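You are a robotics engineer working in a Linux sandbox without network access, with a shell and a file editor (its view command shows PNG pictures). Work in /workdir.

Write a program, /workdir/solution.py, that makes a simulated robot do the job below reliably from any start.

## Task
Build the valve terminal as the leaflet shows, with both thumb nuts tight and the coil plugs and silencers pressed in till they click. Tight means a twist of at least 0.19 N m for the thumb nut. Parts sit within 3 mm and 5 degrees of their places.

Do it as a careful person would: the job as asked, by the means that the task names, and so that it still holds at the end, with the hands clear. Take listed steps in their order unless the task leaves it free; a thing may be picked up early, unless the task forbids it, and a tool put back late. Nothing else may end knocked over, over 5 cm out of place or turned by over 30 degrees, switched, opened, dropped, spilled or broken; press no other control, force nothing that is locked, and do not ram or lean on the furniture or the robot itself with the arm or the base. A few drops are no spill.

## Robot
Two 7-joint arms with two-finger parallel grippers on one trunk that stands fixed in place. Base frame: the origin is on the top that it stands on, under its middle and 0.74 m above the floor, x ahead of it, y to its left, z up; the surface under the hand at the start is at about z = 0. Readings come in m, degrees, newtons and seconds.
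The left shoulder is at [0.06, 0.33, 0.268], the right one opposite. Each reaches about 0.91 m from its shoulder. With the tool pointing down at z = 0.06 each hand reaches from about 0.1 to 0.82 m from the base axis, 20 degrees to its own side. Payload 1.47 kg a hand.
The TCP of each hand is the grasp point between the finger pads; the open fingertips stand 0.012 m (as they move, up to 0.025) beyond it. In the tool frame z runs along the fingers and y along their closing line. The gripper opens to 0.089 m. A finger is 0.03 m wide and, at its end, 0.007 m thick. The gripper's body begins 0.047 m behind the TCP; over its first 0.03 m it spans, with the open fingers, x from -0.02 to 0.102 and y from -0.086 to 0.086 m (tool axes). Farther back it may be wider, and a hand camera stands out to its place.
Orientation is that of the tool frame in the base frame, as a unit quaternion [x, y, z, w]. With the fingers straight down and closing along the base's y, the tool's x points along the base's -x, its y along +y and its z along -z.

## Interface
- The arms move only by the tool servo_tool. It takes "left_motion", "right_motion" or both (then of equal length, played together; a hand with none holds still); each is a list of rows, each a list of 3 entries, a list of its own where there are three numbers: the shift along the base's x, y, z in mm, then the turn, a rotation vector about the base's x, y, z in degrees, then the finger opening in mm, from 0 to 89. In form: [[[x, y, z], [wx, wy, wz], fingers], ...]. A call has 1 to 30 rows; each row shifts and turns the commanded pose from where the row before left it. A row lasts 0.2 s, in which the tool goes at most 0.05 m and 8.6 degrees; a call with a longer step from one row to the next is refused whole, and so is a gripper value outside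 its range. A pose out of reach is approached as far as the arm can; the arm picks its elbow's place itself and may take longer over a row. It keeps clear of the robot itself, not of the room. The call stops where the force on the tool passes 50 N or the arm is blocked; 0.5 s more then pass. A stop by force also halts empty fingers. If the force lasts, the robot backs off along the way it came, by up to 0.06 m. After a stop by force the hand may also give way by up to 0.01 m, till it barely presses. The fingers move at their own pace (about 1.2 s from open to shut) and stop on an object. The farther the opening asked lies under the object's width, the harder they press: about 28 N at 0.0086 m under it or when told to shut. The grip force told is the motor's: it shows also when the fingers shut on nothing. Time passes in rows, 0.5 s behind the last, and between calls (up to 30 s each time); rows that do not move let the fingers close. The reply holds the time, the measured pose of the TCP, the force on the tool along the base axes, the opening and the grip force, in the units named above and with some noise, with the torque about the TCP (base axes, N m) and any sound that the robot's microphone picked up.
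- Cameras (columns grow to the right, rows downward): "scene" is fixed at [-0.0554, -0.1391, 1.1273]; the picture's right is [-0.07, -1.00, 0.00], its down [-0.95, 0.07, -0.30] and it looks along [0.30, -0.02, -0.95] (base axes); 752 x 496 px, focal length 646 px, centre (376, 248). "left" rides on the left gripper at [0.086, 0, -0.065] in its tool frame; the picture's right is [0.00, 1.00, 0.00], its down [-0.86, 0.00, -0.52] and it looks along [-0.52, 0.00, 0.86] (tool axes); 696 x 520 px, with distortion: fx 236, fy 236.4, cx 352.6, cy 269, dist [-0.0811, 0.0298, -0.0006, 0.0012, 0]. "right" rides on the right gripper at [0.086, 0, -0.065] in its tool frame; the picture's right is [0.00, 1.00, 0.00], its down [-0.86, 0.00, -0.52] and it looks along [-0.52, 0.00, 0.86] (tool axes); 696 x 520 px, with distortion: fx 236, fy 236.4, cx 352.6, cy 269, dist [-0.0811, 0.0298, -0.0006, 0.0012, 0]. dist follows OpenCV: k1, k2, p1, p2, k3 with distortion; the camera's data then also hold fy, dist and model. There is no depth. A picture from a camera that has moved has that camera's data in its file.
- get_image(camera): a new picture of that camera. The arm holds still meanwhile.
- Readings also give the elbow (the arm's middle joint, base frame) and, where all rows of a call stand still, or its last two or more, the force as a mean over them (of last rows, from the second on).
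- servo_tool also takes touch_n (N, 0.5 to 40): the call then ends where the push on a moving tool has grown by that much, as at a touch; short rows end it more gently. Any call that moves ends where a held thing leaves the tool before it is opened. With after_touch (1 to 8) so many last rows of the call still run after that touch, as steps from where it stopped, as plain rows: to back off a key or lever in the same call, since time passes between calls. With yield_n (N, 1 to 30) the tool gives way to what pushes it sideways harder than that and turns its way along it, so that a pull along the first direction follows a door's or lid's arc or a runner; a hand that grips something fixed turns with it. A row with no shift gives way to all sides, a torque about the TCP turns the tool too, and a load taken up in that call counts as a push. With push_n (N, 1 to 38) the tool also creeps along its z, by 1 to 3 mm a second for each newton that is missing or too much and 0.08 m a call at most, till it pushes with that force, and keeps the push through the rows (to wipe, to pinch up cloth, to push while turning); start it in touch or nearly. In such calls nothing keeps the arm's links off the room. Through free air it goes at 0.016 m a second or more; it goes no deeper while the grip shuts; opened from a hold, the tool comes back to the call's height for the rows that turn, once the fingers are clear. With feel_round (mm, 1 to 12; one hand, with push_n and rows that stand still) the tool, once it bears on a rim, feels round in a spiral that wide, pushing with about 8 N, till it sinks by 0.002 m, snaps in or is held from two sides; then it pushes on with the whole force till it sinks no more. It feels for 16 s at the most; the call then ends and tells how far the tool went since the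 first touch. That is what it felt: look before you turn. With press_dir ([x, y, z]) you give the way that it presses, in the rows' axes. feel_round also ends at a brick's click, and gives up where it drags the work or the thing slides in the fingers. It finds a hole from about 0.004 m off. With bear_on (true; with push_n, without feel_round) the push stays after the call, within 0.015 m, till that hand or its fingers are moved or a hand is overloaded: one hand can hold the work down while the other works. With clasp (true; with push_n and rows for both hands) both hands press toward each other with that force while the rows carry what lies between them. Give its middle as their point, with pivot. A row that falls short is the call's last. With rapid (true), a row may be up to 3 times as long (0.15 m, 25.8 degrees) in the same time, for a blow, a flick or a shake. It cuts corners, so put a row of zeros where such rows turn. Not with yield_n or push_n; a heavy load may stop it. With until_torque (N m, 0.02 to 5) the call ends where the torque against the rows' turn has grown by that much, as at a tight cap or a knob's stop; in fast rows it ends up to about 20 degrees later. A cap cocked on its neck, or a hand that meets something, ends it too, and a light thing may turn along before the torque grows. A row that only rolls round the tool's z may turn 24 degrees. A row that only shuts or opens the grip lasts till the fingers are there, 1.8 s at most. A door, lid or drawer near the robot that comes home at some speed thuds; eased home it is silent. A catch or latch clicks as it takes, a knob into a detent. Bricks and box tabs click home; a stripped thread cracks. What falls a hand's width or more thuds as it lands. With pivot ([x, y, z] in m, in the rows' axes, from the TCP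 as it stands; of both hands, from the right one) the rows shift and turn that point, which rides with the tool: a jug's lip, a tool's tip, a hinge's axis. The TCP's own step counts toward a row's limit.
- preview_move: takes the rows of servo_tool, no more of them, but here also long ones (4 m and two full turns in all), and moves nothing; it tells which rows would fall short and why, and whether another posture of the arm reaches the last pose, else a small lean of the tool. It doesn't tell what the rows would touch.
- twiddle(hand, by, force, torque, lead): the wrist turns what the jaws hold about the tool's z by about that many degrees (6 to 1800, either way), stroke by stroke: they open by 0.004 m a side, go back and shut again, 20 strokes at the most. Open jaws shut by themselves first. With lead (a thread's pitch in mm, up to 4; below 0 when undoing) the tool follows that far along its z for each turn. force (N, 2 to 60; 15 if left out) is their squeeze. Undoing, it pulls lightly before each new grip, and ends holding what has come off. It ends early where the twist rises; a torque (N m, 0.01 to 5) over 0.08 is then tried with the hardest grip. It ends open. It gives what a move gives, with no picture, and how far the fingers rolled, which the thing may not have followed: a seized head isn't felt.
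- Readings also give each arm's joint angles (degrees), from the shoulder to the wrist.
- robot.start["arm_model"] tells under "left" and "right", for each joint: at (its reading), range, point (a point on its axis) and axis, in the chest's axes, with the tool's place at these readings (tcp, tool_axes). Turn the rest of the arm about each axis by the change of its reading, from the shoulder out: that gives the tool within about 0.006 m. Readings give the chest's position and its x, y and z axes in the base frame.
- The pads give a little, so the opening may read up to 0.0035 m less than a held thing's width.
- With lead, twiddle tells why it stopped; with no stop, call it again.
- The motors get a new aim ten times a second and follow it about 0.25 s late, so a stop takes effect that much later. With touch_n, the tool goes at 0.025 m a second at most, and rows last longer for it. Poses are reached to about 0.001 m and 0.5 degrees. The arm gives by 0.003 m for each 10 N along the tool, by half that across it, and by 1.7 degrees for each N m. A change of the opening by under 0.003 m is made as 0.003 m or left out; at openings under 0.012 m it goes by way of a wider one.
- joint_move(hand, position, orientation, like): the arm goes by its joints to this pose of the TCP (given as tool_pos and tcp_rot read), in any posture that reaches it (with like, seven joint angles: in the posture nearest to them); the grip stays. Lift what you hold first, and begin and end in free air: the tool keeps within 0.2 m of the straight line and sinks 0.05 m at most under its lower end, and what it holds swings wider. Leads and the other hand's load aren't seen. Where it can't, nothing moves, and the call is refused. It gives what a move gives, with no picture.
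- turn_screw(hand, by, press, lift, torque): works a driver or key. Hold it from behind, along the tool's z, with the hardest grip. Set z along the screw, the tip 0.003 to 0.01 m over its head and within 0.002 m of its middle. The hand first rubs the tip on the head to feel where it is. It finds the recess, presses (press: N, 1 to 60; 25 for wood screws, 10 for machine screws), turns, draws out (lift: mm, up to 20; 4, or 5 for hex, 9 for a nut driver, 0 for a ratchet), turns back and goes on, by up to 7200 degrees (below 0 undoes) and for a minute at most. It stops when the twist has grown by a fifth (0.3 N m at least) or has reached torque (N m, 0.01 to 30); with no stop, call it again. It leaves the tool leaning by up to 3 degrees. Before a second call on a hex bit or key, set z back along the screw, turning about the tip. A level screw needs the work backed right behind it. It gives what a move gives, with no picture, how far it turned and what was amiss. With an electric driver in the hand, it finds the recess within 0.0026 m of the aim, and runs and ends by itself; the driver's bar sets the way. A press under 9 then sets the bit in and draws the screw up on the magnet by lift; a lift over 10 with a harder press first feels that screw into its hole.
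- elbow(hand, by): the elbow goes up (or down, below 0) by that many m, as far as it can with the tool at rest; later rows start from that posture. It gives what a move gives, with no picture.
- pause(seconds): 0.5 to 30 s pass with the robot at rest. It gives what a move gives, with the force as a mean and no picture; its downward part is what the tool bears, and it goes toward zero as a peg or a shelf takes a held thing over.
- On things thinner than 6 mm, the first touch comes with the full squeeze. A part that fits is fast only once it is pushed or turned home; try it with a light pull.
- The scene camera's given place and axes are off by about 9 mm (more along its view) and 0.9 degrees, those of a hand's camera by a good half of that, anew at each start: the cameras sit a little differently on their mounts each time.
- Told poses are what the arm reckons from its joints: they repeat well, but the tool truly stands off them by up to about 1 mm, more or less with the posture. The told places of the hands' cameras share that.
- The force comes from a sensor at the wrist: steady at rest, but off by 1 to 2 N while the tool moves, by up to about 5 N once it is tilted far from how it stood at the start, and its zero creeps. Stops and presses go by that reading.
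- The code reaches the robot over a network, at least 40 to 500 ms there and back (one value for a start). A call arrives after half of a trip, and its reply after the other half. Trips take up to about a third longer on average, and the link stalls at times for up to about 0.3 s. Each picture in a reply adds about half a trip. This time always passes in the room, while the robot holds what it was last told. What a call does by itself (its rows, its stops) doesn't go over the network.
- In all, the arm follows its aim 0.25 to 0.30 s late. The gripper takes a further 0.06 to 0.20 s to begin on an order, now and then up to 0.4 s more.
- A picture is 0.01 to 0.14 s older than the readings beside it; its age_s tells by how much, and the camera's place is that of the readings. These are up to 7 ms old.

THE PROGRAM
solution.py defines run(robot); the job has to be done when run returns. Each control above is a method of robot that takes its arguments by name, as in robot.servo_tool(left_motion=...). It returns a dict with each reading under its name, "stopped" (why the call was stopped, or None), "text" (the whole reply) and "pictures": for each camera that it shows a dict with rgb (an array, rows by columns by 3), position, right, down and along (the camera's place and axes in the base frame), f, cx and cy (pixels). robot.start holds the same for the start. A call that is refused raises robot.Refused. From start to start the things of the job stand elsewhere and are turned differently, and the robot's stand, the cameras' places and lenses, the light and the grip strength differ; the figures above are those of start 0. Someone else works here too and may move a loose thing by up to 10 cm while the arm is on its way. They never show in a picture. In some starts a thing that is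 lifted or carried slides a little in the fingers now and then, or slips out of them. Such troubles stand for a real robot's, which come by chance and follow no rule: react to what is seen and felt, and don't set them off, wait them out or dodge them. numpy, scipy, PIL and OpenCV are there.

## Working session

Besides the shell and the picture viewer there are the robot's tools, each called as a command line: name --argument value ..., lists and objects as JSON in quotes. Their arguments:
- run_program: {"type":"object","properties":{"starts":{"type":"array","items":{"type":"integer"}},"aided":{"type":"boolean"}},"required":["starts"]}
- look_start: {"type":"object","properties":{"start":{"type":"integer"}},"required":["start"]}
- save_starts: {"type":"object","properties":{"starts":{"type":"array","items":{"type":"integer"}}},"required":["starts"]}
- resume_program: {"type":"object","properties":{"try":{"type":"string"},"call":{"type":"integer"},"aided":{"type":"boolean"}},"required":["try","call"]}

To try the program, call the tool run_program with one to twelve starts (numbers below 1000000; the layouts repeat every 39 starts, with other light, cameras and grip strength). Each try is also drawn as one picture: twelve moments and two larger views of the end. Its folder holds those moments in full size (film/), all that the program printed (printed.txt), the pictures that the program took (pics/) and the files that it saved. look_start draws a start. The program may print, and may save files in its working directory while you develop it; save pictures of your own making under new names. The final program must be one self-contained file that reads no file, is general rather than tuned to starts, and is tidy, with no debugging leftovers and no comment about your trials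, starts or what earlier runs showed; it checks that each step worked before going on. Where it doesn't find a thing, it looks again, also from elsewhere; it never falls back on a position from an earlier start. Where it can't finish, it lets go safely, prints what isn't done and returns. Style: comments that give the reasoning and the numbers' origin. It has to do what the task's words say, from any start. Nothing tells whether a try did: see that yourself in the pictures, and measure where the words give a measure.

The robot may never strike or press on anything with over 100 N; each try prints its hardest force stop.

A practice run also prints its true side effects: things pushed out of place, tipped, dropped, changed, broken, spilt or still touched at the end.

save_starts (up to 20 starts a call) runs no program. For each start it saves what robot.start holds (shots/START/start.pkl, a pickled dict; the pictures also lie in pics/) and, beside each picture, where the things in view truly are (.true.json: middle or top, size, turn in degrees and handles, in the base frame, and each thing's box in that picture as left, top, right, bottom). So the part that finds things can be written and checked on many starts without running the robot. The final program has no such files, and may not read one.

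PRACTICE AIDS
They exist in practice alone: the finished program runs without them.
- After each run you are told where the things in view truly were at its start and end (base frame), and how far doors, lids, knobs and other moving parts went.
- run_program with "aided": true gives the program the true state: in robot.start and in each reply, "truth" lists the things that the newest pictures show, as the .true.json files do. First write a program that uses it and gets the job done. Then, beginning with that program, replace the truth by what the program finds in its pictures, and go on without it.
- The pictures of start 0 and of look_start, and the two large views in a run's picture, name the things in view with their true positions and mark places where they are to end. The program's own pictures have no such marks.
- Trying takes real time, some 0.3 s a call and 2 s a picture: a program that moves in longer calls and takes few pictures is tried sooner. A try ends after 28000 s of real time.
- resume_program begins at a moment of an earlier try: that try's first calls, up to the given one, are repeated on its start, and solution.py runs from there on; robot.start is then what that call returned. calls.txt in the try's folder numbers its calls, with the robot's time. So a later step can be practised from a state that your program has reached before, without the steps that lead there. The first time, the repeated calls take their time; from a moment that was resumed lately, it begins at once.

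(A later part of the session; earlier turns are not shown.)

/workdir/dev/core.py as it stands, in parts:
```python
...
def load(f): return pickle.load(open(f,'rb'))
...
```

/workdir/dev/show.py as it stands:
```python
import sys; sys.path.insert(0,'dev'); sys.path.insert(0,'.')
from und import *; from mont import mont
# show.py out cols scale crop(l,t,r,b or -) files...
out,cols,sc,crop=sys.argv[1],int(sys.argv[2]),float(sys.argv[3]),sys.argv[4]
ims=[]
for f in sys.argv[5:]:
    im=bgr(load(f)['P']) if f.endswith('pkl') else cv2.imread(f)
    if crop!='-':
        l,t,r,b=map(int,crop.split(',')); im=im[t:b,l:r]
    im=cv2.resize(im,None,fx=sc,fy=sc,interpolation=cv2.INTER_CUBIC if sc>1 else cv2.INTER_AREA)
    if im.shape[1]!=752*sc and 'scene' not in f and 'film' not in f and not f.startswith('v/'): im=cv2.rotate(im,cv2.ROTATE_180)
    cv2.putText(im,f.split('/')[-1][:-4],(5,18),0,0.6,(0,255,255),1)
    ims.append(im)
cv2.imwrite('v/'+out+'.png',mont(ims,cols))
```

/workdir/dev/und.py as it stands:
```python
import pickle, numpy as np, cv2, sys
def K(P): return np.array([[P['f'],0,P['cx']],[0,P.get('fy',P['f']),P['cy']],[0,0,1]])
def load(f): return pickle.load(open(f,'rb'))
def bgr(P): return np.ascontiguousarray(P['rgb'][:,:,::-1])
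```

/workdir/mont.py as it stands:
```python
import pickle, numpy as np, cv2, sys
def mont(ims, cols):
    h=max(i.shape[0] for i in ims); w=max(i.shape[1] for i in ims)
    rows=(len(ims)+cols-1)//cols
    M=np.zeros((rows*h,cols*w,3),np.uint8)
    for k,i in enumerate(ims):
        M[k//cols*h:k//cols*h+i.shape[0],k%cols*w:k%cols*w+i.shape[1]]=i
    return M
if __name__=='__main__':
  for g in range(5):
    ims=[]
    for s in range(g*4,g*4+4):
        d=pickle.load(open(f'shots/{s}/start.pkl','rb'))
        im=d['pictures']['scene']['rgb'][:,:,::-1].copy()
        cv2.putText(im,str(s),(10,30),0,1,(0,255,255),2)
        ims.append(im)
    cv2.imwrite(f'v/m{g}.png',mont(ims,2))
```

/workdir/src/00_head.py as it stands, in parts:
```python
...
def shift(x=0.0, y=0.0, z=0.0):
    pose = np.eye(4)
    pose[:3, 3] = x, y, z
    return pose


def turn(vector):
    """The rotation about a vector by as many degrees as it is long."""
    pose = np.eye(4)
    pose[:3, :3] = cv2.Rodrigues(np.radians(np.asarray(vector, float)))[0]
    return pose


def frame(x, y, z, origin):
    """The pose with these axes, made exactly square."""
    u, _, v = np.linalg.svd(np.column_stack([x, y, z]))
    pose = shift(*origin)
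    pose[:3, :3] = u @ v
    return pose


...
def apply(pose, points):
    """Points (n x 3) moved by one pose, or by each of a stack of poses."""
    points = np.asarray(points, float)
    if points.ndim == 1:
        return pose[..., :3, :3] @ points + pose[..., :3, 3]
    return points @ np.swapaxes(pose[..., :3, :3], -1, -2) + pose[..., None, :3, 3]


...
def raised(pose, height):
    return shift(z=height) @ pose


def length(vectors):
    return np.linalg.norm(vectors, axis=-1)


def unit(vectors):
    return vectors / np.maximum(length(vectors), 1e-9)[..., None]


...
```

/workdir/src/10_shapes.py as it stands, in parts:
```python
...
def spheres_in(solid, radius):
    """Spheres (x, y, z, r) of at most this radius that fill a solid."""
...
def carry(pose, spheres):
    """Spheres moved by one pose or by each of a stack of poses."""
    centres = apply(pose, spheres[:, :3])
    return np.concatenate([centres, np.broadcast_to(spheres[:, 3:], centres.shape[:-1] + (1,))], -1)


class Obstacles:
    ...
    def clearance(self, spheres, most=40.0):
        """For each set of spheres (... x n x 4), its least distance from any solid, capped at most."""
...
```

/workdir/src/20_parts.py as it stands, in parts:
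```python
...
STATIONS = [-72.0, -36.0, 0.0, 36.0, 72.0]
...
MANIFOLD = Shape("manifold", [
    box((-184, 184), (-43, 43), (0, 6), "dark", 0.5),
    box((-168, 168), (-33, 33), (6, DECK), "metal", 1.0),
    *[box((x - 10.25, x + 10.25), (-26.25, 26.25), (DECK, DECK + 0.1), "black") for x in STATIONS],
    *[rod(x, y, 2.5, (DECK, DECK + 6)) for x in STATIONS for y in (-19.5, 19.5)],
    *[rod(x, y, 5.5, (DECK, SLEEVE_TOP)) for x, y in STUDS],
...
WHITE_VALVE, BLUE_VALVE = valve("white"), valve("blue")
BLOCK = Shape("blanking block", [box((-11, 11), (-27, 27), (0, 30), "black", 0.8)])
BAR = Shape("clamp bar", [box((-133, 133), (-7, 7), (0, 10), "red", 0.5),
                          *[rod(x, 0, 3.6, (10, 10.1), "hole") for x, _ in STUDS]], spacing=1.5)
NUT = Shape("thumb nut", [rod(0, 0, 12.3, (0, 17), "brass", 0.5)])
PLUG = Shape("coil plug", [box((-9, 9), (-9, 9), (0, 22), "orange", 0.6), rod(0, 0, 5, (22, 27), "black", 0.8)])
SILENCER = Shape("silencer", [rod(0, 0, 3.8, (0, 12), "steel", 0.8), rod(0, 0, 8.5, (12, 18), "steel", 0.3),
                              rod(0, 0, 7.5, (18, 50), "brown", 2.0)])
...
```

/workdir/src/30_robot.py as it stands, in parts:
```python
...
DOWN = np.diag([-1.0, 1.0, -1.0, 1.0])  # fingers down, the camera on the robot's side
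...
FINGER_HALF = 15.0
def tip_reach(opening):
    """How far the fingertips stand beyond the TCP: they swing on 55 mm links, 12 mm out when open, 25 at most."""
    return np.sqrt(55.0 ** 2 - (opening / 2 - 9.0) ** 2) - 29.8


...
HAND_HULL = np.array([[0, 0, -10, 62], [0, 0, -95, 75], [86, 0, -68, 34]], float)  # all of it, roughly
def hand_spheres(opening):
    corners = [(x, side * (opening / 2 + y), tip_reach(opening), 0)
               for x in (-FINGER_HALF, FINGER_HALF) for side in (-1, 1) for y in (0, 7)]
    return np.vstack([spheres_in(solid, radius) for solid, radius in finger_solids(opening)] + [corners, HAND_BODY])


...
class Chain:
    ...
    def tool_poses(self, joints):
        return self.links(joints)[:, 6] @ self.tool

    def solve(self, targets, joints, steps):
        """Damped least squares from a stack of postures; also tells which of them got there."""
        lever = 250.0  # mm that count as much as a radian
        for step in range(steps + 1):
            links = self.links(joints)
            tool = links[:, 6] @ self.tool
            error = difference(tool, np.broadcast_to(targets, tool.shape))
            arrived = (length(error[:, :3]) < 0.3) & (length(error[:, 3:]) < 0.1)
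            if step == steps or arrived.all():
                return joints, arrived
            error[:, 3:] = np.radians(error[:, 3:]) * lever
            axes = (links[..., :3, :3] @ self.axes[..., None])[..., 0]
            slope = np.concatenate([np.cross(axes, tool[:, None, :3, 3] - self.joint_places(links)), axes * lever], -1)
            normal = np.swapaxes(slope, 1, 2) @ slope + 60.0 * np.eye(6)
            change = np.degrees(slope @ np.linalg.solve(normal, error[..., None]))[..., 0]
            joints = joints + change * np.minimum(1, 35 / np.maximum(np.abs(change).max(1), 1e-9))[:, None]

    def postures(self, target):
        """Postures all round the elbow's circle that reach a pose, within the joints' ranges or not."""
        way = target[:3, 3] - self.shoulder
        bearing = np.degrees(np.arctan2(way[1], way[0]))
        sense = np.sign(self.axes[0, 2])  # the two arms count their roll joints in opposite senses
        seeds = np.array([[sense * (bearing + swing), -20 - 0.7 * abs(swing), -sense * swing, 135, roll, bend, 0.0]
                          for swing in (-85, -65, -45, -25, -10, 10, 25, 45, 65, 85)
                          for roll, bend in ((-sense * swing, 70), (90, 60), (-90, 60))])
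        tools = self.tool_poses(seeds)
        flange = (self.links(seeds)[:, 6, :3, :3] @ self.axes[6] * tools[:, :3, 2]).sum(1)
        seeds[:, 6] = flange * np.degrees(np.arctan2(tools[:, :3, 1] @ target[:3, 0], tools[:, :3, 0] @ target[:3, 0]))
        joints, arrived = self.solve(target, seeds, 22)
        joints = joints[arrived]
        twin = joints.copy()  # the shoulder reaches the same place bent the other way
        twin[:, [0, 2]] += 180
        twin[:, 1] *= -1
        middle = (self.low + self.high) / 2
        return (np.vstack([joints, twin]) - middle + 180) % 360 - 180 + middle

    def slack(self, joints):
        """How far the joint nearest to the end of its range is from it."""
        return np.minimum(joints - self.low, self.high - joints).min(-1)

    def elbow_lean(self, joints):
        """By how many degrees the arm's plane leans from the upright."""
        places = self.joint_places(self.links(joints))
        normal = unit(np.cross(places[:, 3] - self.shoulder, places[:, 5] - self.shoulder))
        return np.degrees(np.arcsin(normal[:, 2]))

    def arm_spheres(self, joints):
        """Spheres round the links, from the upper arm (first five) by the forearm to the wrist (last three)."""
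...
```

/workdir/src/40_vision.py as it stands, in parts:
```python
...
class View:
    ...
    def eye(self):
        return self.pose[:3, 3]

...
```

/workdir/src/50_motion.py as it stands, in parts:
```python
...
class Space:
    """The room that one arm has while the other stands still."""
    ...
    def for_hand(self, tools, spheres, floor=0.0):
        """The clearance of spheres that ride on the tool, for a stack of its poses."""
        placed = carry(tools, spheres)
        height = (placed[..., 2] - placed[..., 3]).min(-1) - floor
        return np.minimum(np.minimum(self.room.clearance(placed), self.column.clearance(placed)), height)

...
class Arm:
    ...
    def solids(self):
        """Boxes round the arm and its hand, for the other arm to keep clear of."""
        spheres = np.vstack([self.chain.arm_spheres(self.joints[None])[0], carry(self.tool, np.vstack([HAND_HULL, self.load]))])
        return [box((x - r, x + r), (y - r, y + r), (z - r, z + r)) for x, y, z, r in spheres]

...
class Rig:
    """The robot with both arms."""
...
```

```bash
cd /workdir; cat runs/009_start1/log.txt | cut -c1-230 | grep -v get_i | tail -n +2 | head -120
```

```text
  #1 6s joint r  [ 163.3 -716.8  352.6] F [0.  0.  0.1] T [0.   0.   0.01] w 88.8 q [-72 -15  -2 112   0  83  92]    dq 2.7
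  #2 6s joint r  [  67.8 -730.   354.7] F [-0.1 -0.2  0.1] T [0.03 0.   0.01] w 88.8 q [-85 -15  -4 112  -1  83  92]    dq 2.7
camera side [ 0. -1.  0.]
  #3 8s servo l  [380.5  93.9 379.1] F [ 0.  -0.2  0. ] T [0.03 0.   0.  ] w 44.4 q [  48  -15  -10  107   -2   87 -141]    
pick white valve (array([  90.5 ,  -29.25,  -70.61,  149.53,  -38.37,   47.96, -142.6 ]), np.float64(9.374482409549294))
  #4 10s joint l  [384.5 202.7 101.4] F [-0.4  0.  -0.1] T [ 0.   -0.06  0.  ] w 44.4 q [  90  -28  -70  150  -37   47 -144]    dq 1.2
['stopped', 'text', 'taken', 'truth', 'pictures']
  #6 12s servo l  [383.9 202.5  41.5] F [0.  0.2 0.1] T [-0.02 -0.02  0.  ] w 44.4 q [ 109  -18  -93  152  -35   32 -146]    
  #8 13s servo l  [383.9 202.6  41.4] F [0.  0.4 0.3] T [ 0.01 -0.04  0.  ] w 21.9 q [ 109  -18  -93  152  -35   32 -146]    
  #9 15s servo l  [384.3 202.6 121.1] F [-0.3  0.1 -0.1] T [-0.01 -0.04 -0.01] w 0.0 q [  86  -30  -65  149  -36   51 -144] stopped in row 4 (left hand): the held thing left the tool; the commanded pose is now the measured one ['s
place (array([  94.09,  -45.62,  -53.56,  155.51,  -40.37,   62.59, -107.98]), np.float64(17.43455806561497))
  #11 17s joint l  [288.5 141.9 143.2] F [0.1 0.3 0. ] T [-0.04  0.01 -0.01] w 0.0 q [  92  -44  -52  156  -39   61 -109]    dq 2.1
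  #13 18s servo l  [289.3 143.4  85.9] F [-0.1 -0.1  0.1] T [ 0.01 -0.01  0.  ] w 0.0 q [  95  -35  -61  160  -43   47 -109]    
  #15 19s servo l  [289.2 143.3  86. ] F [-0.1 -0.1  0.1] T [ 0.01 -0.03  0.  ] w 0.0 q [  95  -35  -61  160  -43   47 -109]    
  #16 21s servo l {'touch_n': 8} [288.9 142.2  69. ] F [-0.3 -0.2  0. ] T [ 0.03 -0.05  0.  ] w 0.0 q [  98  -31  -66  161  -44   43 -109]    
  #17 22s servo l  [289.  142.1  69.2] F [-0.4 -0.1 -0.1] T [ 0.02 -0.07  0.  ] w 0.0 q [  98  -31  -66  161  -44   43 -109]    
OFF 0 0 left [ 0.   -0.4  -3.96] [-0.4 -0.1 -0.1]
  #19 23s servo l  [288.9 142.8  85.4] F [-0.1 -0.2  0.1] T [0.04 0.   0.  ] w 0.0 q [  95  -35  -62  160  -43   47 -109]    
  #20 24s servo l  [290.1 142.8  85.4] F [-0.2 -0.1  0. ] T [ 0.01 -0.04  0.  ] w 0.0 q [  95  -35  -62  160  -43   47 -109]    
  #21 27s servo l {'touch_n': 8} [290.5 142.8  69.3] F [-0.1  0.1  0. ] T [ 0.   -0.02  0.  ] w 0.0 q [  97  -31  -66  160  -44   42 -109]    
  #22 28s servo l  [290.6 142.6  69.5] F [-0.1 -0.1  0.1] T [ 0.02 -0.02  0.  ] w 0.0 q [  97  -31  -65  160  -44   42 -109]    
OFF 1.5 0 left [ 1.6   0.1  -3.66] [-0.1 -0.1  0.1]
  #24 29s servo l  [290.7 142.9  85.3] F [-0.2 -0.2  0. ] T [ 0.03 -0.04  0.  ] w 0.0 q [  95  -35  -62  160  -43   47 -109]    
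  #25 30s servo l  [287.5 142.   85.3] F [ 0.1 -0.2  0.1] T [0.04 0.01 0.  ] w 0.0 q [  95  -35  -61  160  -43   47 -109]    
  #26 32s servo l {'touch_n': 8} [287.5 142.9  69. ] F [-0.1  0.   0.1] T [ 0.01 -0.02  0.  ] w 0.0 q [  97  -31  -65  161  -44   42 -109]    
  #27 33s servo l  [287.7 142.7  69.2] F [0. 0. 0.] T [0. 0. 0.] w 0.0 q [  97  -31  -65  161  -44   42 -109]    
OFF -1.5 0 left [-1.3   0.2  -3.96] [0. 0. 0.]
  #29 34s servo l  [286.9 142.7  84.8] F [-0.2 -0.2 -0.2] T [ 0.04 -0.03  0.  ] w 0.0 q [  95  -35  -62  160  -44   47 -109]    
  #30 35s servo l  [289.  144.4  85. ] F [-0.2 -0.1 -0.1] T [ 0.03 -0.03  0.  ] w 0.0 q [  95  -35  -62  160  -44   47 -109]    
  #31 37s servo l {'touch_n': 8} [289.2 143.8  69.2] F [-0.3 -0.1  0.1] T [ 0.01 -0.05  0.  ] w 0.0 q [  97  -32  -65  161  -44   43 -109]    
  #32 38s servo l  [289.3 143.8  69.3] F [-0.4  0.   0.1] T [ 0.01 -0.06  0.  ] w 0.0 q [  97  -32  -65  161  -44   43 -109]    
OFF 0 1.5 left [ 0.3   1.3  -3.86] [-0.4  0.   0.1]
  #34 39s servo l  [289.  144.   85.7] F [-0.2 -0.1  0.1] T [ 0.02 -0.04  0.  ] w 0.0 q [  95  -35  -61  160  -43   47 -109]    
  #35 40s servo l  [289.  140.7  85.5] F [-0.2  0.  -0.1] T [ 0.   -0.03  0.  ] w 0.0 q [  96  -34  -62  160  -43   47 -109]    
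  #36 42s servo l {'touch_n': 8} [288.8 140.7  69.1] F [-0.2 -0.2  0. ] T [ 0.03 -0.02  0.01] w 0.0 q [  98  -31  -65  160  -43   42 -109]    
  #37 43s servo l  [289.  140.6  69.3] F [-0.1 -0.1  0. ] T [ 0.01 -0.02  0.01] w 0.0 q [  98  -31  -65  160  -44   42 -109]    
OFF 0 -1.5 left [ 0.   -1.9  -3.86] [-0.1 -0.1  0. ]
  #39 44s servo l  [289.  141.5  85.3] F [-0.3  0.2 -0.1] T [-0.02 -0.04  0.  ] w 0.0 q [  95  -34  -61  160  -43   47 -109]    
  #40 45s servo l  [292.4 142.2  85.2] F [-0.2  0.   0. ] T [ 0.   -0.04  0.  ] w 0.0 q [  95  -34  -62  160  -43   47 -110]    
  #41 48s servo l {'touch_n': 8} [292.  142.9  69.3] F [-0.2  0.   0.2] T [ 0.   -0.03  0.  ] w 0.0 q [  98  -31  -66  160  -44   42 -109]    
  #42 48s servo l  [292.  142.7  69.5] F [-0.2  0.   0.1] T [ 0.   -0.03  0.01] w 0.0 q [  98  -31  -66  160  -44   42 -109]    
OFF 3 0 left [ 3.    0.2  -3.66] [-0.2  0.   0.1]
  #44 49s servo l  [291.7 143.   85.4] F [-0.3  0.   0.1] T [ 0.   -0.04 -0.01] w 0.0 q [  95  -35  -62  160  -43   47 -109]    
  #45 50s servo l  [286.1 142.7  85.5] F [ 0.  -0.2 -0.1] T [0.03 0.   0.  ] w 0.0 q [  95  -35  -61  160  -43   47 -109]    
  #46 53s servo l {'touch_n': 8} [286.2 142.8  69.3] F [-0.3  0.   0.1] T [ 0.01 -0.06  0.  ] w 0.0 q [  97  -31  -64  161  -44   42 -109]    
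  #47 54s servo l  [286.2 142.7  69.4] F [-0.4  0.   0. ] T [ 0.01 -0.07  0.  ] w 0.0 q [  97  -31  -64  161  -44   42 -109]    
OFF -3 0 left [-2.8   0.2  -3.76] [-0.4  0.   0. ]
  #49 55s servo l  [286.6 142.9  85.4] F [-0.2  0.2  0. ] T [-0.03 -0.03  0.  ] w 0.0 q [  94  -35  -61  160  -43   47 -109]    
  #50 56s servo l  [288.9 145.6  85.1] F [-0.2  0.  -0.1] T [ 0.01 -0.05  0.  ] w 0.0 q [  94  -35  -61  160  -43   47 -110]    
  #51 58s servo l {'touch_n': 8} [288.9 145.6  69.1] F [-0.3  0.  -0.1] T [ 0.01 -0.04  0.  ] w 0.0 q [  97  -32  -65  161  -44   43 -109]    
  #52 59s servo l  [288.9 145.6  69.2] F [-0.2  0.1  0. ] T [-0.01 -0.03  0.01] w 0.0 q [  97  -32  -65  161  -44   43 -109]    
OFF 0 3 left [-0.1   3.1  -3.96] [-0.2  0.1  0. ]
  #54 60s servo l  [288.6 145.6  85.5] F [ 0.1 -0.2  0. ] T [0.02 0.   0.  ] w 0.0 q [  94  -35  -62  160  -44   48 -109]    
  #55 61s servo l  [289.5 139.5  84.9] F [ 0.   0.2 -0.1] T [-0.03  0.01  0.  ] w 0.0 q [  96  -34  -62  160  -43   47 -109]    
  #56 63s servo l {'touch_n': 8} [289.2 139.6  68.9] F [0.  0.  0.1] T [0.   0.   0.01] w 0.0 q [  98  -30  -66  160  -43   42 -109]    
  #57 64s servo l  [289.2 139.4  69.1] F [ 0.   0.  -0.1] T [0.   0.   0.01] w 0.0 q [  98  -30  -66  160  -43   42 -109]    
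OFF 0 -3 left [ 0.2  -3.1  -4.06] [ 0.   0.  -0.1]
  #59 65s servo l  [288.8 139.3  85.9] F [-0.1 -0.3 -0.1] T [ 0.04 -0.02  0.  ] w 0.0 q [  96  -34  -61  160  -42   47 -109]    
  #60 66s servo l  [289.3 142.1  84.6] F [ 0.  -0.1 -0.1] T [0.02 0.   0.  ] w 0.0 q [  95  -34  -62  160  -43   47 -109]    
  #61 68s servo l {'touch_n': 8} [289.5 142.8  69.3] F [0.2 0.  0. ] T [0.   0.02 0.  ] w 0.0 q [  98  -31  -66  160  -44   43 -109]    
  #62 69s servo l  [289.5 142.7  69.5] F [ 0.1 -0.1  0.2] T [0.02 0.01 0.01] w 0.0 q [  98  -31  -66  160  -44   43 -109]    
OFF 0 0 left [ 0.5   0.2  -3.66] [ 0.1 -0.1  0.2]
  #64 70s servo l  [288.5 142.7  85.3] F [ 0.1 -0.3 -0.2] T [ 0.05  0.01 -0.01] w 0.0 q [  95  -35  -62  160  -43   47 -109]    
  #65 72s servo l {'touch_n': 8} [289.4 142.6  69. ] F [-0.2  0.1  0.1] T [-0.02 -0.04  0.01] w 0.0 q [  98  -31  -65  160  -44   42 -109]    
  #67 74s servo l  [289.5 142.5  69.1] F [-0.2  0.  -0.1] T [ 0.   -0.02  0.01] w 30.0 q [  98  -31  -65  160  -44   42 -109]    
  #68 75s servo l  [289.  142.8 129.7] F [ 0.1 -0.1 -0.1] T [ 0.03  0.02 -0.01] w 30.0 q [  92  -42  -54  157  -40   58 -109]    
[]
camera side [ 0. -1.  0.]
  #70 76s servo l  [289.1 142.8 129.5] F [0.  0.  0.2] T [0.01 0.01 0.  ] w 44.7 q [  92  -42  -54  157  -40   58 -109]    
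pick blue valve None
```

```bash
cd /workdir; grep -E "#(8|9|10) " runs/009_start1/log.txt; python dev/show.py a 2 1 - runs/009_start1/{v0_hover,v0_low,v0_held,v0_over}.pkl
```

```text
  #8 13s servo l  [383.9 202.6  41.4] F [0.  0.4 0.3] T [ 0.01 -0.04  0.  ] w 21.9 q [ 109  -18  -93  152  -35   32 -146]    
  #9 15s servo l  [384.3 202.6 121.1] F [-0.3  0.1 -0.1] T [-0.01 -0.04 -0.01] w 0.0 q [  86  -30  -65  149  -36   51 -144] stopped in row 4 (left hand): the held thing left the tool; the commanded pose is now the measured one ['stopped in row 4 (left hand): the held thing left the tool; the commanded pose is now the measured one'] {'stopped in row 4 (left hand)': 'the held thing left the tool; the commanded pose is now the measured one'} 
  #10 15s get_i l  [384.3 202.6 121.1] F [-0.3  0.1 -0.1] T [-0.01 -0.04 -0.01] w 0.0 q [  86  -30  -65  149  -36   51 -144]   {'taken': ''} 
```

View /workdir/v/a.png

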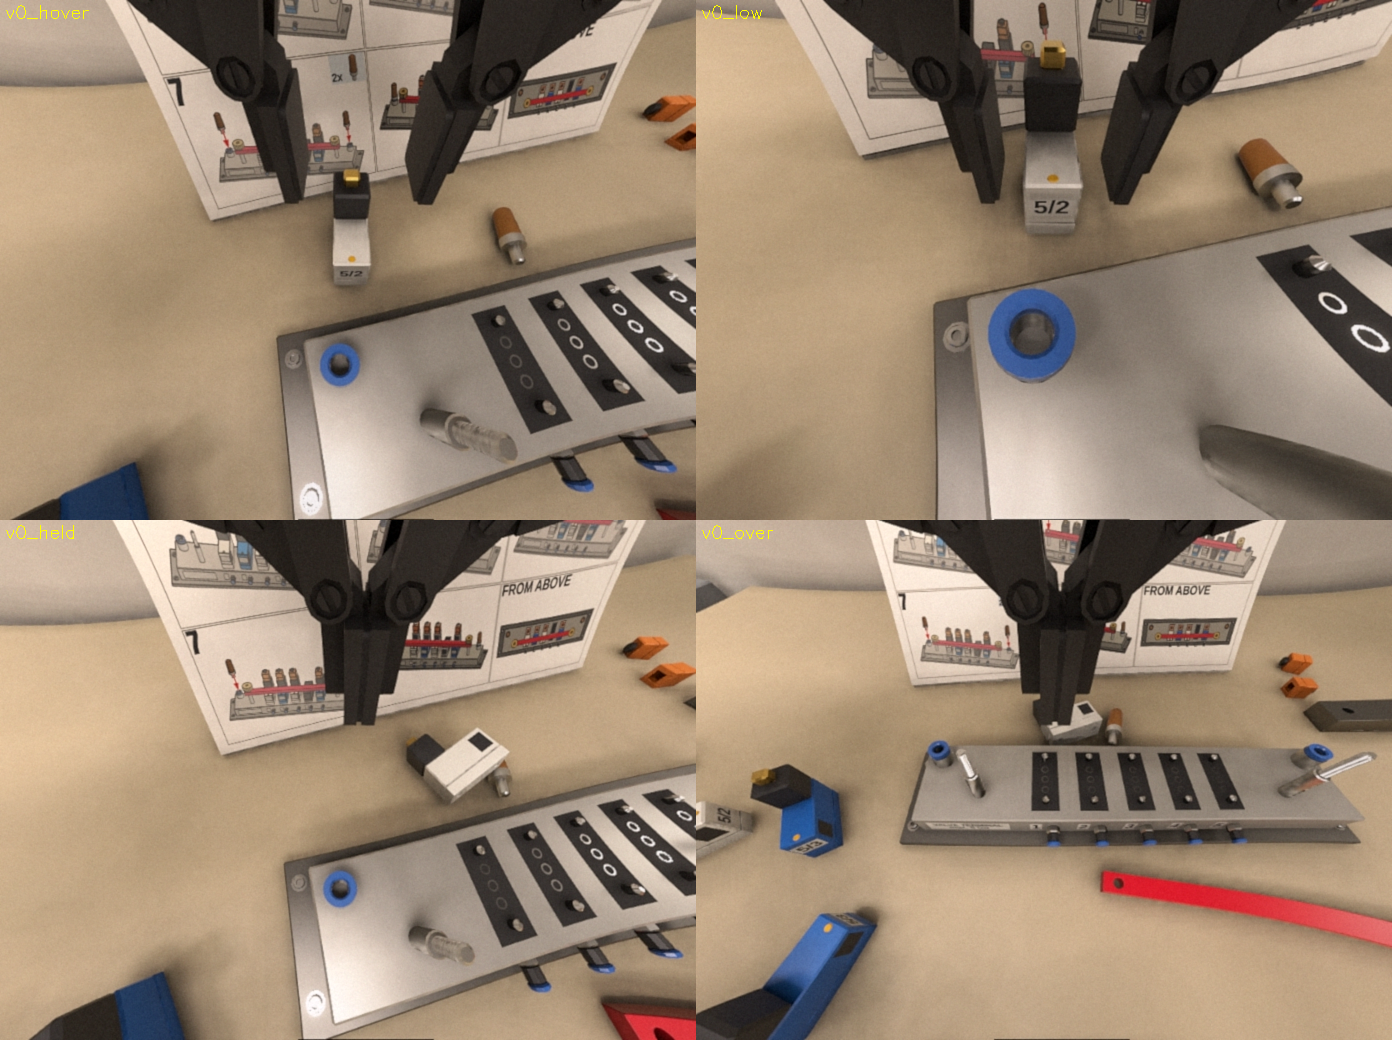

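```bash
cd /workdir; cat > dev/t6.py <<'E'
from core import *
class R: start=load('shots/1/start.pkl')
rig=Rig(R); L,Rr=rig.arms
M=shift(300,70.5,0)@turn([0,0,-90])
sol=[(M,s) for s in MANIFOLD.solids]
Rr.joints=np.array([-87.3, -14.9, -1.3, 111.7, -0.4, 83.2, 91.5]); Rr.tool=Rr.chain.tool_poses(Rr.joints[None])[0]
sp=Space(L,Rr,sol)
for x,y,yaw in((273,329,-62),(178,279,70),(200,330,0),(160,330,90)):
  for fl in (0,180):
    T=shift(x,y,41)@turn([0,0,yaw+90+fl])@DOWN
    q=L.chain.postures(T); print(x,y,fl,len(q),sp.for_hand(T[None],hand_spheres(40)))
    q=q[np.argsort(-L.chain.slack(q))][:5]
    links=L.chain.arm_spheres(q); hand=carry(L.chain.tool_poses(q),HAND_HULL)
    own = length(links[:, :5, None, :3] - hand[:, None, :, :3]) - links[:, :5, None, 3] - hand[:, None, :, 3]
    for k in range(len(q)): print('  ',q[k].round(),L.chain.slack(q[k]).round(),sp.room.clearance(links[k]).round(),sp.column.clearance(links[k,5:]).round(),own[k].min().round(),L.chain.elbow_lean(q[k:k+1]).round())
E
python dev/t6.py
```

```text
273 329 0 60 [16.91]
   [  56.  -77.  -80.  173.  -79.   79. -102.] 8.0 40.0 -16.0 207.0 [-74.]
   [-124.   77.  100.  173.  -79.   79. -102.] 8.0 40.0 -16.0 207.0 [-74.]
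   [-56. -77.  80. 173.  79.  79. 159.] 8.0 -64.0 -16.0 193.0 [74.]
   [ 124.   77. -100.  173.   79.   79.  159.] 8.0 -64.0 -16.0 193.0 [74.]
   [-124.   74.  101.  173.  -77.   75. -103.] 8.0 40.0 -18.0 210.0 [-71.]
273 329 180 60 [16.91]
   [ 56. -77. -80. 173. -79.  79.  78.] 8.0 40.0 -16.0 207.0 [-74.]
   [-124.   77.  100.  173.  -79.   79.   78.] 8.0 40.0 -16.0 207.0 [-74.]
   [-56. -77.  80. 173.  79.  79. -21.] 8.0 -64.0 -16.0 207.0 [74.]
   [ 124.   77. -100.  173.   79.   79.  -21.] 8.0 -64.0 -16.0 207.0 [74.]
   [-124.   74.  101.  173.  -77.   75.   77.] 8.0 40.0 -18.0 210.0 [-71.]
178 279 0 60 [-10.46]
   [ 28. -99. -70. 196. -68.  94.  23.] -15.0 40.0 -113.0 144.0 [-68.]
   [-152.   99.  110.  196.  -68.   94.   23.] -15.0 40.0 -113.0 144.0 [-68.]
   [ 19. -99.  70. 196.  68.  94. -16.] -15.0 40.0 -113.0 144.0 [68.]
   [-161.   99. -110.  196.   68.   94.  -16.] -15.0 40.0 -113.0 144.0 [68.]
   [-153.   99.  112.  196.  -66.   92.   22.] -15.0 40.0 -111.0 145.0 [-66.]
178 279 180 60 [-31.51]
   [  27.  -99.  -70.  196.  -68.   94. -157.] -15.0 40.0 -113.0 125.0 [-68.]
   [-153.   99.  110.  196.  -68.   94. -157.] -15.0 40.0 -113.0 125.0 [-68.]
   [ 20. -99.  70. 196.  68.  94. 164.] -15.0 40.0 -113.0 125.0 [68.]
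   [-160.   99. -110.  196.   68.   94.  164.] -15.0 40.0 -113.0 125.0 [68.]
   [-153.   99.  112.  196.  -66.   92. -158.] -15.0 40.0 -111.0 126.0 [-66.]
200 330 0 60 [0.9]
   [ 54. -16. -42. 167. 157. -27. 124.] 14.0 40.0 3.0 169.0 [-10.]
   [-126.   16.  138.  167.  157.  -27.  124.] 14.0 40.0 3.0 169.0 [-10.]
   [ 125.   16. -137.  167. -156.  -27.   56.] 14.0 40.0 3.0 169.0 [11.]
   [ -55.  -16.   43.  167. -156.  -27.   56.] 14.0 40.0 3.0 169.0 [11.]
   [ 142.   12. -149.  166. -165.  -26.   69.] 10.0 40.0 7.0 170.0 [6.]
200 330 180 60 [0.9]
   [ 54. -16. -42. 167. 157. -27. -56.] 14.0 40.0 3.0 169.0 [-10.]
   [-126.   16.  138.  167.  157.  -27.  -56.] 14.0 40.0 3.0 169.0 [-10.]
   [ 125.   16. -137.  167. -156.  -27. -124.] 14.0 40.0 3.0 169.0 [11.]
   [ -55.  -16.   43.  167. -156.  -27. -124.] 14.0 40.0 3.0 169.0 [11.]
   [ 142.   12. -149.  166. -165.  -26. -111.] 10.0 40.0 7.0 170.0 [6.]
160 330 0 0 [-39.1]
160 330 180 0 [-59.32]
```

```bash
cd /workdir; python - <<'E'
p='src/30_robot.py'; s=open(p).read()
s=s.replace('''        seeds = np.array([[sense * (bearing + swing), -20 - 0.7 * abs(swing), -sense * swing, 135, roll, bend, 0.0]
                          for swing in (-85, -65, -45, -25, -10, 10, 25, 45, 65, 85)
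                          for roll, bend in ((-sense * swing, 70), (90, 60), (-90, 60))])''','''        seeds = np.array([[sense * (bearing + swing), -20 - 0.5 * abs(swing), -sense * swing, 135, roll, bend, 0.0]
                          for swing in (-85, -65, -45, -25, -10, 0, 10, 25, 45, 65, 85)
                          for roll, bend in ((-sense * swing, 70), (90, 60), (-90, 60), (180 + sense * swing, -30))])''')
open(p,'w').write(s)
E
python dev/t6.py | head -12; python - <<'E'
import sys; sys.path.insert(0,'/workdir/dev')
from core import *
class R: start=load('/workdir/shots/1/start.pkl')
rig=Rig(R); L,Rr=rig.arms
for r in (180,213,240,270,300):
    T=shift(60+r,330,41)@turn([0,0,180])@DOWN
    for seed in ([0,-20,0,150,0,50,0],[0,-10,0,160,170,-30,170]):
        print(r,L.chain.solve(T,np.array([seed],float),40))
E
```

```text
273 329 0 88 [16.91]
   [-111.   -7.  106.  151. -165.  -28.    9.] 10.0 40.0 40.0 198.0 [7.]
   [  69.    7.  -74.  151. -165.  -28.    9.] 10.0 40.0 40.0 198.0 [7.]
   [-125.   69.  102.  174.  -75.   70. -104.] 7.0 40.0 -21.0 214.0 [-66.]
   [  55.  -69.  -78.  174.  -75.   70. -104.] 7.0 40.0 -21.0 214.0 [-66.]
   [ 126.   69. -102.  174.   75.   70.  161.] 7.0 -47.0 -21.0 204.0 [66.]
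273 329 180 88 [16.91]
   [ 55. -69. -78. 174. -75.  70.  76.] 7.0 40.0 -21.0 214.0 [-66.]
   [-125.   69.  102.  174.  -75.   70.   76.] 7.0 40.0 -21.0 214.0 [-66.]
   [-54. -69.  78. 174.  75.  70. -19.] 7.0 -47.0 -21.0 214.0 [66.]
   [ 126.   69. -102.  174.   75.   70.  -19.] 7.0 -47.0 -21.0 214.0 [66.]
   [-126.   65.  104.  174.  -74.   67.   75.] 7.0 40.0 -23.0 217.0 [-62.]
180 (array([[  0.03, -42.82,   0.01, 186.68,   0.02,  36.15,   0.03]]), array([ True]))
180 (array([[ -0.87,  -2.79,   0.98, 157.22, 180.07, -25.57, 180.06]]), array([ True]))
213 (array([[  0.02, -29.25,   0.01, 180.15,   0.02,  29.1 ,   0.03]]), array([ True]))
213 (array([[ -1.15,   2.49,   1.32, 150.7 , 179.86, -26.8 , 180.29]]), array([ True]))
240 (array([[  0.02, -21.37,   0.01, 174.95,   0.02,  26.42,   0.02]]), array([ True]))
240 (array([[ -1.27,   6.6 ,   1.48, 145.22, 179.64, -28.18, 180.53]]), array([ True]))
270 (array([[  0.02, -14.35,   0.01, 169.21,   0.01,  25.14,   0.02]]), array([ True]))
270 (array([[ -1.28,  11.02,   1.55, 138.98, 179.41, -30.01, 180.76]]), array([ True]))
300 (array([[  0.01,  -8.41,   0.01, 163.45,   0.01,  24.97,   0.02]]), array([ True]))
300 (array([[ -1.23,  15.35,   1.55, 132.54, 179.23, -32.11, 180.92]]), array([ True]))
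```

```bash
cd /workdir; python - <<'E'
p='src/30_robot.py'; s=open(p).read()
s=s.replace('''    def solve(self, targets, joints, steps):
        """Damped least squares from a stack of postures; also tells which of them got there."""''','''    def solve(self, targets, joints, steps, easing=0):
        """Damped least squares from a stack of postures; also tells which of them got there.

        In the first few steps, as many as easing says, the elbow swings to take joints away from their ends.
        """''')
s=s.replace('''            if step == steps or arrived.all():''','''            if step == steps or (arrived.all() and step >= easing):''')
s=s.replace('''            change = np.degrees(slope @ np.linalg.solve(normal, error[..., None]))[..., 0]
''','''            wish = 0.7 * np.radians(np.clip(joints, self.low + 30, self.high - 30) - joints)[..., None] * (step < easing)
            change = np.degrees(wish + slope @ np.linalg.solve(normal, error[..., None] - np.swapaxes(slope, 1, 2) @ wish))[..., 0]
''')
s=s.replace('''        return (np.vstack([joints, twin]) - middle + 180) % 360 - 180 + middle
''','''        joints = (np.vstack([joints, twin]) - middle + 180) % 360 - 180 + middle
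        cramped = joints[np.abs(self.slack(joints)) < 25]
        if len(cramped):
            eased, arrived = self.solve(target, cramped, 12, easing=8)
            joints = np.vstack([joints, eased[arrived]])
        return joints[self.slack(joints) > 0]
''')
s=s.replace('''"""Postures all round the elbow's circle that reach a pose, within the joints' ranges or not."""''','''"""Postures all round the elbow's circle that reach a pose, with the wrist bent either way."""''')
s=s.replace('''        joints = joints[arrived]
        twin''','''        joints = joints[arrived]
        twin''')
open(p,'w').write(s)
E
python dev/t6.py | head -32
```

```text
273 329 0 143 [16.91]
   [-102.  -15.   92.  153. -149.  -30.  -10.] 26.0 40.0 40.0 196.0 [15.]
   [  78.   15.  -88.  153. -149.  -30.  -10.] 26.0 40.0 40.0 196.0 [15.]
   [104. -13. -94. 153. 153. -29.  62.] 22.0 40.0 40.0 196.0 [-13.]
   [-76.  13.  86. 153. 153. -29.  62.] 22.0 40.0 40.0 196.0 [-13.]
   [  69.    7.  -74.  151. -165.  -28.    9.] 10.0 40.0 40.0 198.0 [7.]
273 329 180 137 [16.91]
   [ 104.  -13.  -94.  153.  153.  -29. -118.] 22.0 40.0 40.0 196.0 [-13.]
   [ -76.   13.   86.  153.  153.  -29. -118.] 22.0 40.0 40.0 196.0 [-13.]
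   [-125.   72.  102.  173.  -76.   73.   76.] 8.0 40.0 -19.0 212.0 [-68.]
   [ 55. -72. -79. 173. -76.  73.  76.] 8.0 40.0 -19.0 212.0 [-68.]
   [ 125.   72. -101.  173.   76.   73.  -20.] 8.0 -54.0 -19.0 212.0 [68.]
178 279 0 22 [-10.46]
   [  71.  -17.  -35.  169.  158.  -27. -144.] 12.0 40.0 -6.0 165.0 [-10.]
   [  71.  -17.  -36.  169.  158.  -27. -144.] 12.0 40.0 -6.0 165.0 [-10.]
   [  71.  -17.  -36.  169.  158.  -27. -144.] 12.0 40.0 -6.0 165.0 [-10.]
   [  72.  -17.  -37.  169.  157.  -27. -142.] 12.0 40.0 -7.0 165.0 [-10.]
   [  74.  -18.  -38.  169.  156.  -27. -141.] 12.0 40.0 -7.0 165.0 [-11.]
178 279 180 28 [-31.51]
   [ 66. -16. -32. 168. 161. -26.  32.] 13.0 40.0 -5.0 166.0 [-8.]
   [ -21.  -16.   33.  168. -160.  -27.  -26.] 13.0 40.0 -5.0 166.0 [9.]
   [ 68. -16. -33. 168. 160. -27.  34.] 13.0 40.0 -5.0 166.0 [-9.]
   [ -24.  -17.   36.  169. -158.  -27.  -29.] 12.0 40.0 -6.0 165.0 [10.]
   [-108.   17.  144.  169.  157.  -27.   37.] 12.0 40.0 -7.0 165.0 [-10.]
200 330 0 37 [0.9]
   [ 128.   15. -139.  166. -158.  -27.   58.] 15.0 40.0 4.0 169.0 [10.]
   [ -52.  -15.   41.  166. -158.  -27.   58.] 15.0 40.0 4.0 169.0 [10.]
   [ 128.   15. -139.  166. -158.  -27.   58.] 15.0 40.0 4.0 169.0 [10.]
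   [-128.   15.  139.  166.  158.  -27.  122.] 15.0 40.0 4.0 169.0 [-10.]
   [ 128.   15. -139.  166. -158.  -27.   58.] 15.0 40.0 4.0 169.0 [10.]
200 330 180 37 [0.9]
   [ 128.   15. -139.  166. -158.  -27. -122.] 15.0 40.0 4.0 169.0 [10.]
```

```bash
cd /workdir; cat > src/55_grasps.py <<'E'
# ---------------------------------------------------------------- how the parts can be held and how they lie

Grasp = namedtuple("Grasp", "tool width cost")  # the tool's pose in the part's frame
TIP_GAP = 1.8  # left between a fingertip and what the part rests on


def pinch(tip, way, closing, width, costs=(0, 0)):
    """The two grasps whose fingertips point this way and end at tip: the camera may be on either side."""
    way = unit(np.asarray(way, float))
    return [Grasp(frame(np.cross(y, way), y, way, tip - way * tip_reach(width)), width, cost)
            for y, cost in zip((closing, -closing), costs)]


def slanted(corner, slant, width, cost):
    """A grasp for a part that lies on its -y side and is to stand up, the fingers slant degrees from upright at first.

    The fingertips' lowest corner then is at this (y, z) of the part. The camera has to be on the upper side.
    """
    sine, cosine = np.sin(np.radians(slant)), np.cos(np.radians(slant))
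    tip = np.r_[0, corner] + FINGER_HALF * np.array([0, sine, -cosine])
    return [grasp for grasp in pinch(tip, (0, -cosine, -sine), X, width, (cost, cost)) if grasp.tool[1, 0] > 0]


def all_round(solid, closing_axes):
    """Grasps of a solid from its sides and over its edges; those over an edge can turn it on to the next side."""
    grasps = []
    for k in closing_axes:
        i, j = np.eye(3)[[(k + 1) % 3, (k + 2) % 3]]
        for a, b in itertools.product((-1, 0, 1), repeat=2):
            way = a * i + b * j
            if way.any():
                short = TIP_GAP + FINGER_HALF * np.sqrt(0.5) * abs(a * b)
                tip = solid.centre + way * np.minimum(solid.half - short, 8)
                grasps += pinch(tip, way, np.eye(3)[k], 2 * solid.half[k], [10 + 8 * abs(a * b)] * 2)
    return grasps


class Kind:
    """A sort of part: its shape, the turns that leave it alike, the ways it can lie, and its grasps."""

    def __init__(self, shape, turns, rests, fitting, turning):
        self.shape, self.name, self.fitting, self.grasps = shape, shape.name, fitting, fitting + turning
        self.twins = np.array([shift(*shape.middle) @ turn(vector) @ shift(*-shape.middle) for vector in turns])
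        self.spheres = np.vstack([spheres_in(solid, 7) for solid in shape.solids if solid.half.min() > 1])
        # Each rest has the part's middle over the origin; the first is how it is laid out.
        tipped = [turn(vector) @ shift(*-shape.middle) for vector in rests]
        self.rests = [raised(pose, -apply(pose, shape.edge_points)[:, 2].min()) for pose in tipped]


def valve_kind(shape):
    # Between fitted neighbours the gap is 14 wide: the fingers' thin ends go between the bodies, ahead of the coils.
    fitting = pinch((0, -11, 16), -Z, X, 22, (12, 0))
    return Kind(shape, [0 * Z], [0 * Z, 90 * Y, -90 * Y, -90 * X, 90 * X], fitting, all_round(shape.solids[0], (0, 1)))


QUARTERS = [90 * k * Z for k in range(4)]
ROUND = [15 * k * Z for k in range(24)]
WHITE, BLUE = valve_kind(WHITE_VALVE), valve_kind(BLUE_VALVE)
BLANK = Kind(BLOCK, [0 * Z, 180 * Z], [0 * Z, 90 * Y], pinch((0, -11, 16), -Z, X, 22, (12, 0)), all_round(BLOCK.solids[0], (0, 1)))
# Behind the fitted bar only station 4 has no coil, so that is where a finger has room.
CLAMP = Kind(BAR, [0 * Z, 180 * Z], [0 * Z], pinch((STATIONS[3], 0, TIP_GAP), -Z, Y, 14, (6, 0)),
             [grasp for x in (-60, -20, 0, 20, 60) for grasp in pinch((x, 0, TIP_GAP), -Z, Y, 14, [10 + abs(x) / 4] * 2)])
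THUMB = Kind(NUT, ROUND, [0 * Z, 90 * X], pinch((0, 0, 3), -Z, Y, 24.6)[:1], all_round(NUT.solids[0], (0,)))
COIL_PLUG = Kind(PLUG, QUARTERS, [90 * X, 0 * Z, 180 * X],
                 slanted((TIP_GAP - 9, 17), 55, 18, 0) + slanted((TIP_GAP - 9, 21), 45, 18, 3)
                 + pinch((0, 0, 6), -Z, X, 18)[:1], all_round(PLUG.solids[0], (0,)))
MUFFLER = Kind(SILENCER, ROUND, [93 * X, 180 * X],
               slanted((TIP_GAP - 7.7, 33), 55, 15, 0) + slanted((TIP_GAP - 7.7, 37), 45, 15, 3),
               all_round(SILENCER.solids[2], (0,)))
E
cat > dev/t7.py <<'E'
from core import *
for k in (WHITE,BLANK,CLAMP,THUMB,COIL_PLUG,MUFFLER):
    print(k.name,len(k.grasps),len(k.spheres))
    for g in k.fitting: print('   x',g.tool[:3,0],'z',g.tool[:3,2],g.tool[:3,3],g.cost, [round(float((lambda s:(s[:,2]-s[:,3]).min())(carry(r@g.tool,hand_spheres(g.width)))),1) for r in k.rests])
    print([r[:3,3].round(1) for r in k.rests])
E
python dev/t7.py
```

```text
white valve 34 48
   x [0. 1. 0.] z [ 0.  0. -1.] [  0.   -11.    41.16] 12 [16.0, -50.0, -50.0, -68.0, -46.0]
   x [ 0. -1.  0.] z [ 0.  0. -1.] [  0.   -11.    41.16] 0 [16.0, -50.0, -50.0, -24.0, -90.0]
[array([0., 0., 0.]), array([-29.5,   0. ,  11. ]), array([29.5,  0. , 11. ]), array([  0. , -29.5,  27. ]), array([ 0. , 29.5, 27. ])]
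blanking block 34 36
   x [0. 1. 0.] z [ 0.  0. -1.] [  0.   -11.    41.16] 12 [16.0, -50.0]
   x [ 0. -1.  0.] z [ 0.  0. -1.] [  0.   -11.    41.16] 0 [16.0, -50.0]
[array([0., 0., 0.]), array([-15.,   0.,  11.])]
clamp bar 12 76
   x [-1.  0.  0.] z [ 0.  0. -1.] [36.    0.   26.96] 6 [1.8]
   x [1. 0. 0.] z [ 0.  0. -1.] [36.    0.   26.96] 0 [1.8]
[array([0., 0., 0.])]
thumb nut 17 18
   x [-1.  0.  0.] z [ 0.  0. -1.] [ 0.   0.  28.1] 0 [3.0, -50.0]
[array([0., 0., 0.]), array([ 0. ,  8.5, 12.3])]
coil plug 19 17
   x [ 0.    0.82 -0.57] z [-0.   -0.57 -0.82] [ 0.   19.54 29.04] 0 [1.8, -0.2, -239.4]
   x [ 0.    0.71 -0.71] z [-0.   -0.71 -0.71] [ 0.   21.23 28.21] 3 [1.8, -7.3, -212.1]
   x [0. 1. 0.] z [ 0.  0. -1.] [ 0.   0.  31.2] 0 [-53.0, 6.0, -284.2]
[array([ 0. , 13.5,  9. ]), array([0., 0., 0.]), array([ 0.,  0., 27.])]
silencer 18 30
   x [ 0.    0.82 -0.57] z [-0.   -0.57 -0.82] [ 0.   20.83 45.02] 0 [2.5, -232.3]
   x [ 0.    0.71 -0.71] z [-0.   -0.71 -0.71] [ 0.   22.51 44.2 ] 3 [2.3, -205.1]
[array([ 0. , 25. , 10.1]), array([ 0.,  0., 50.])]
```

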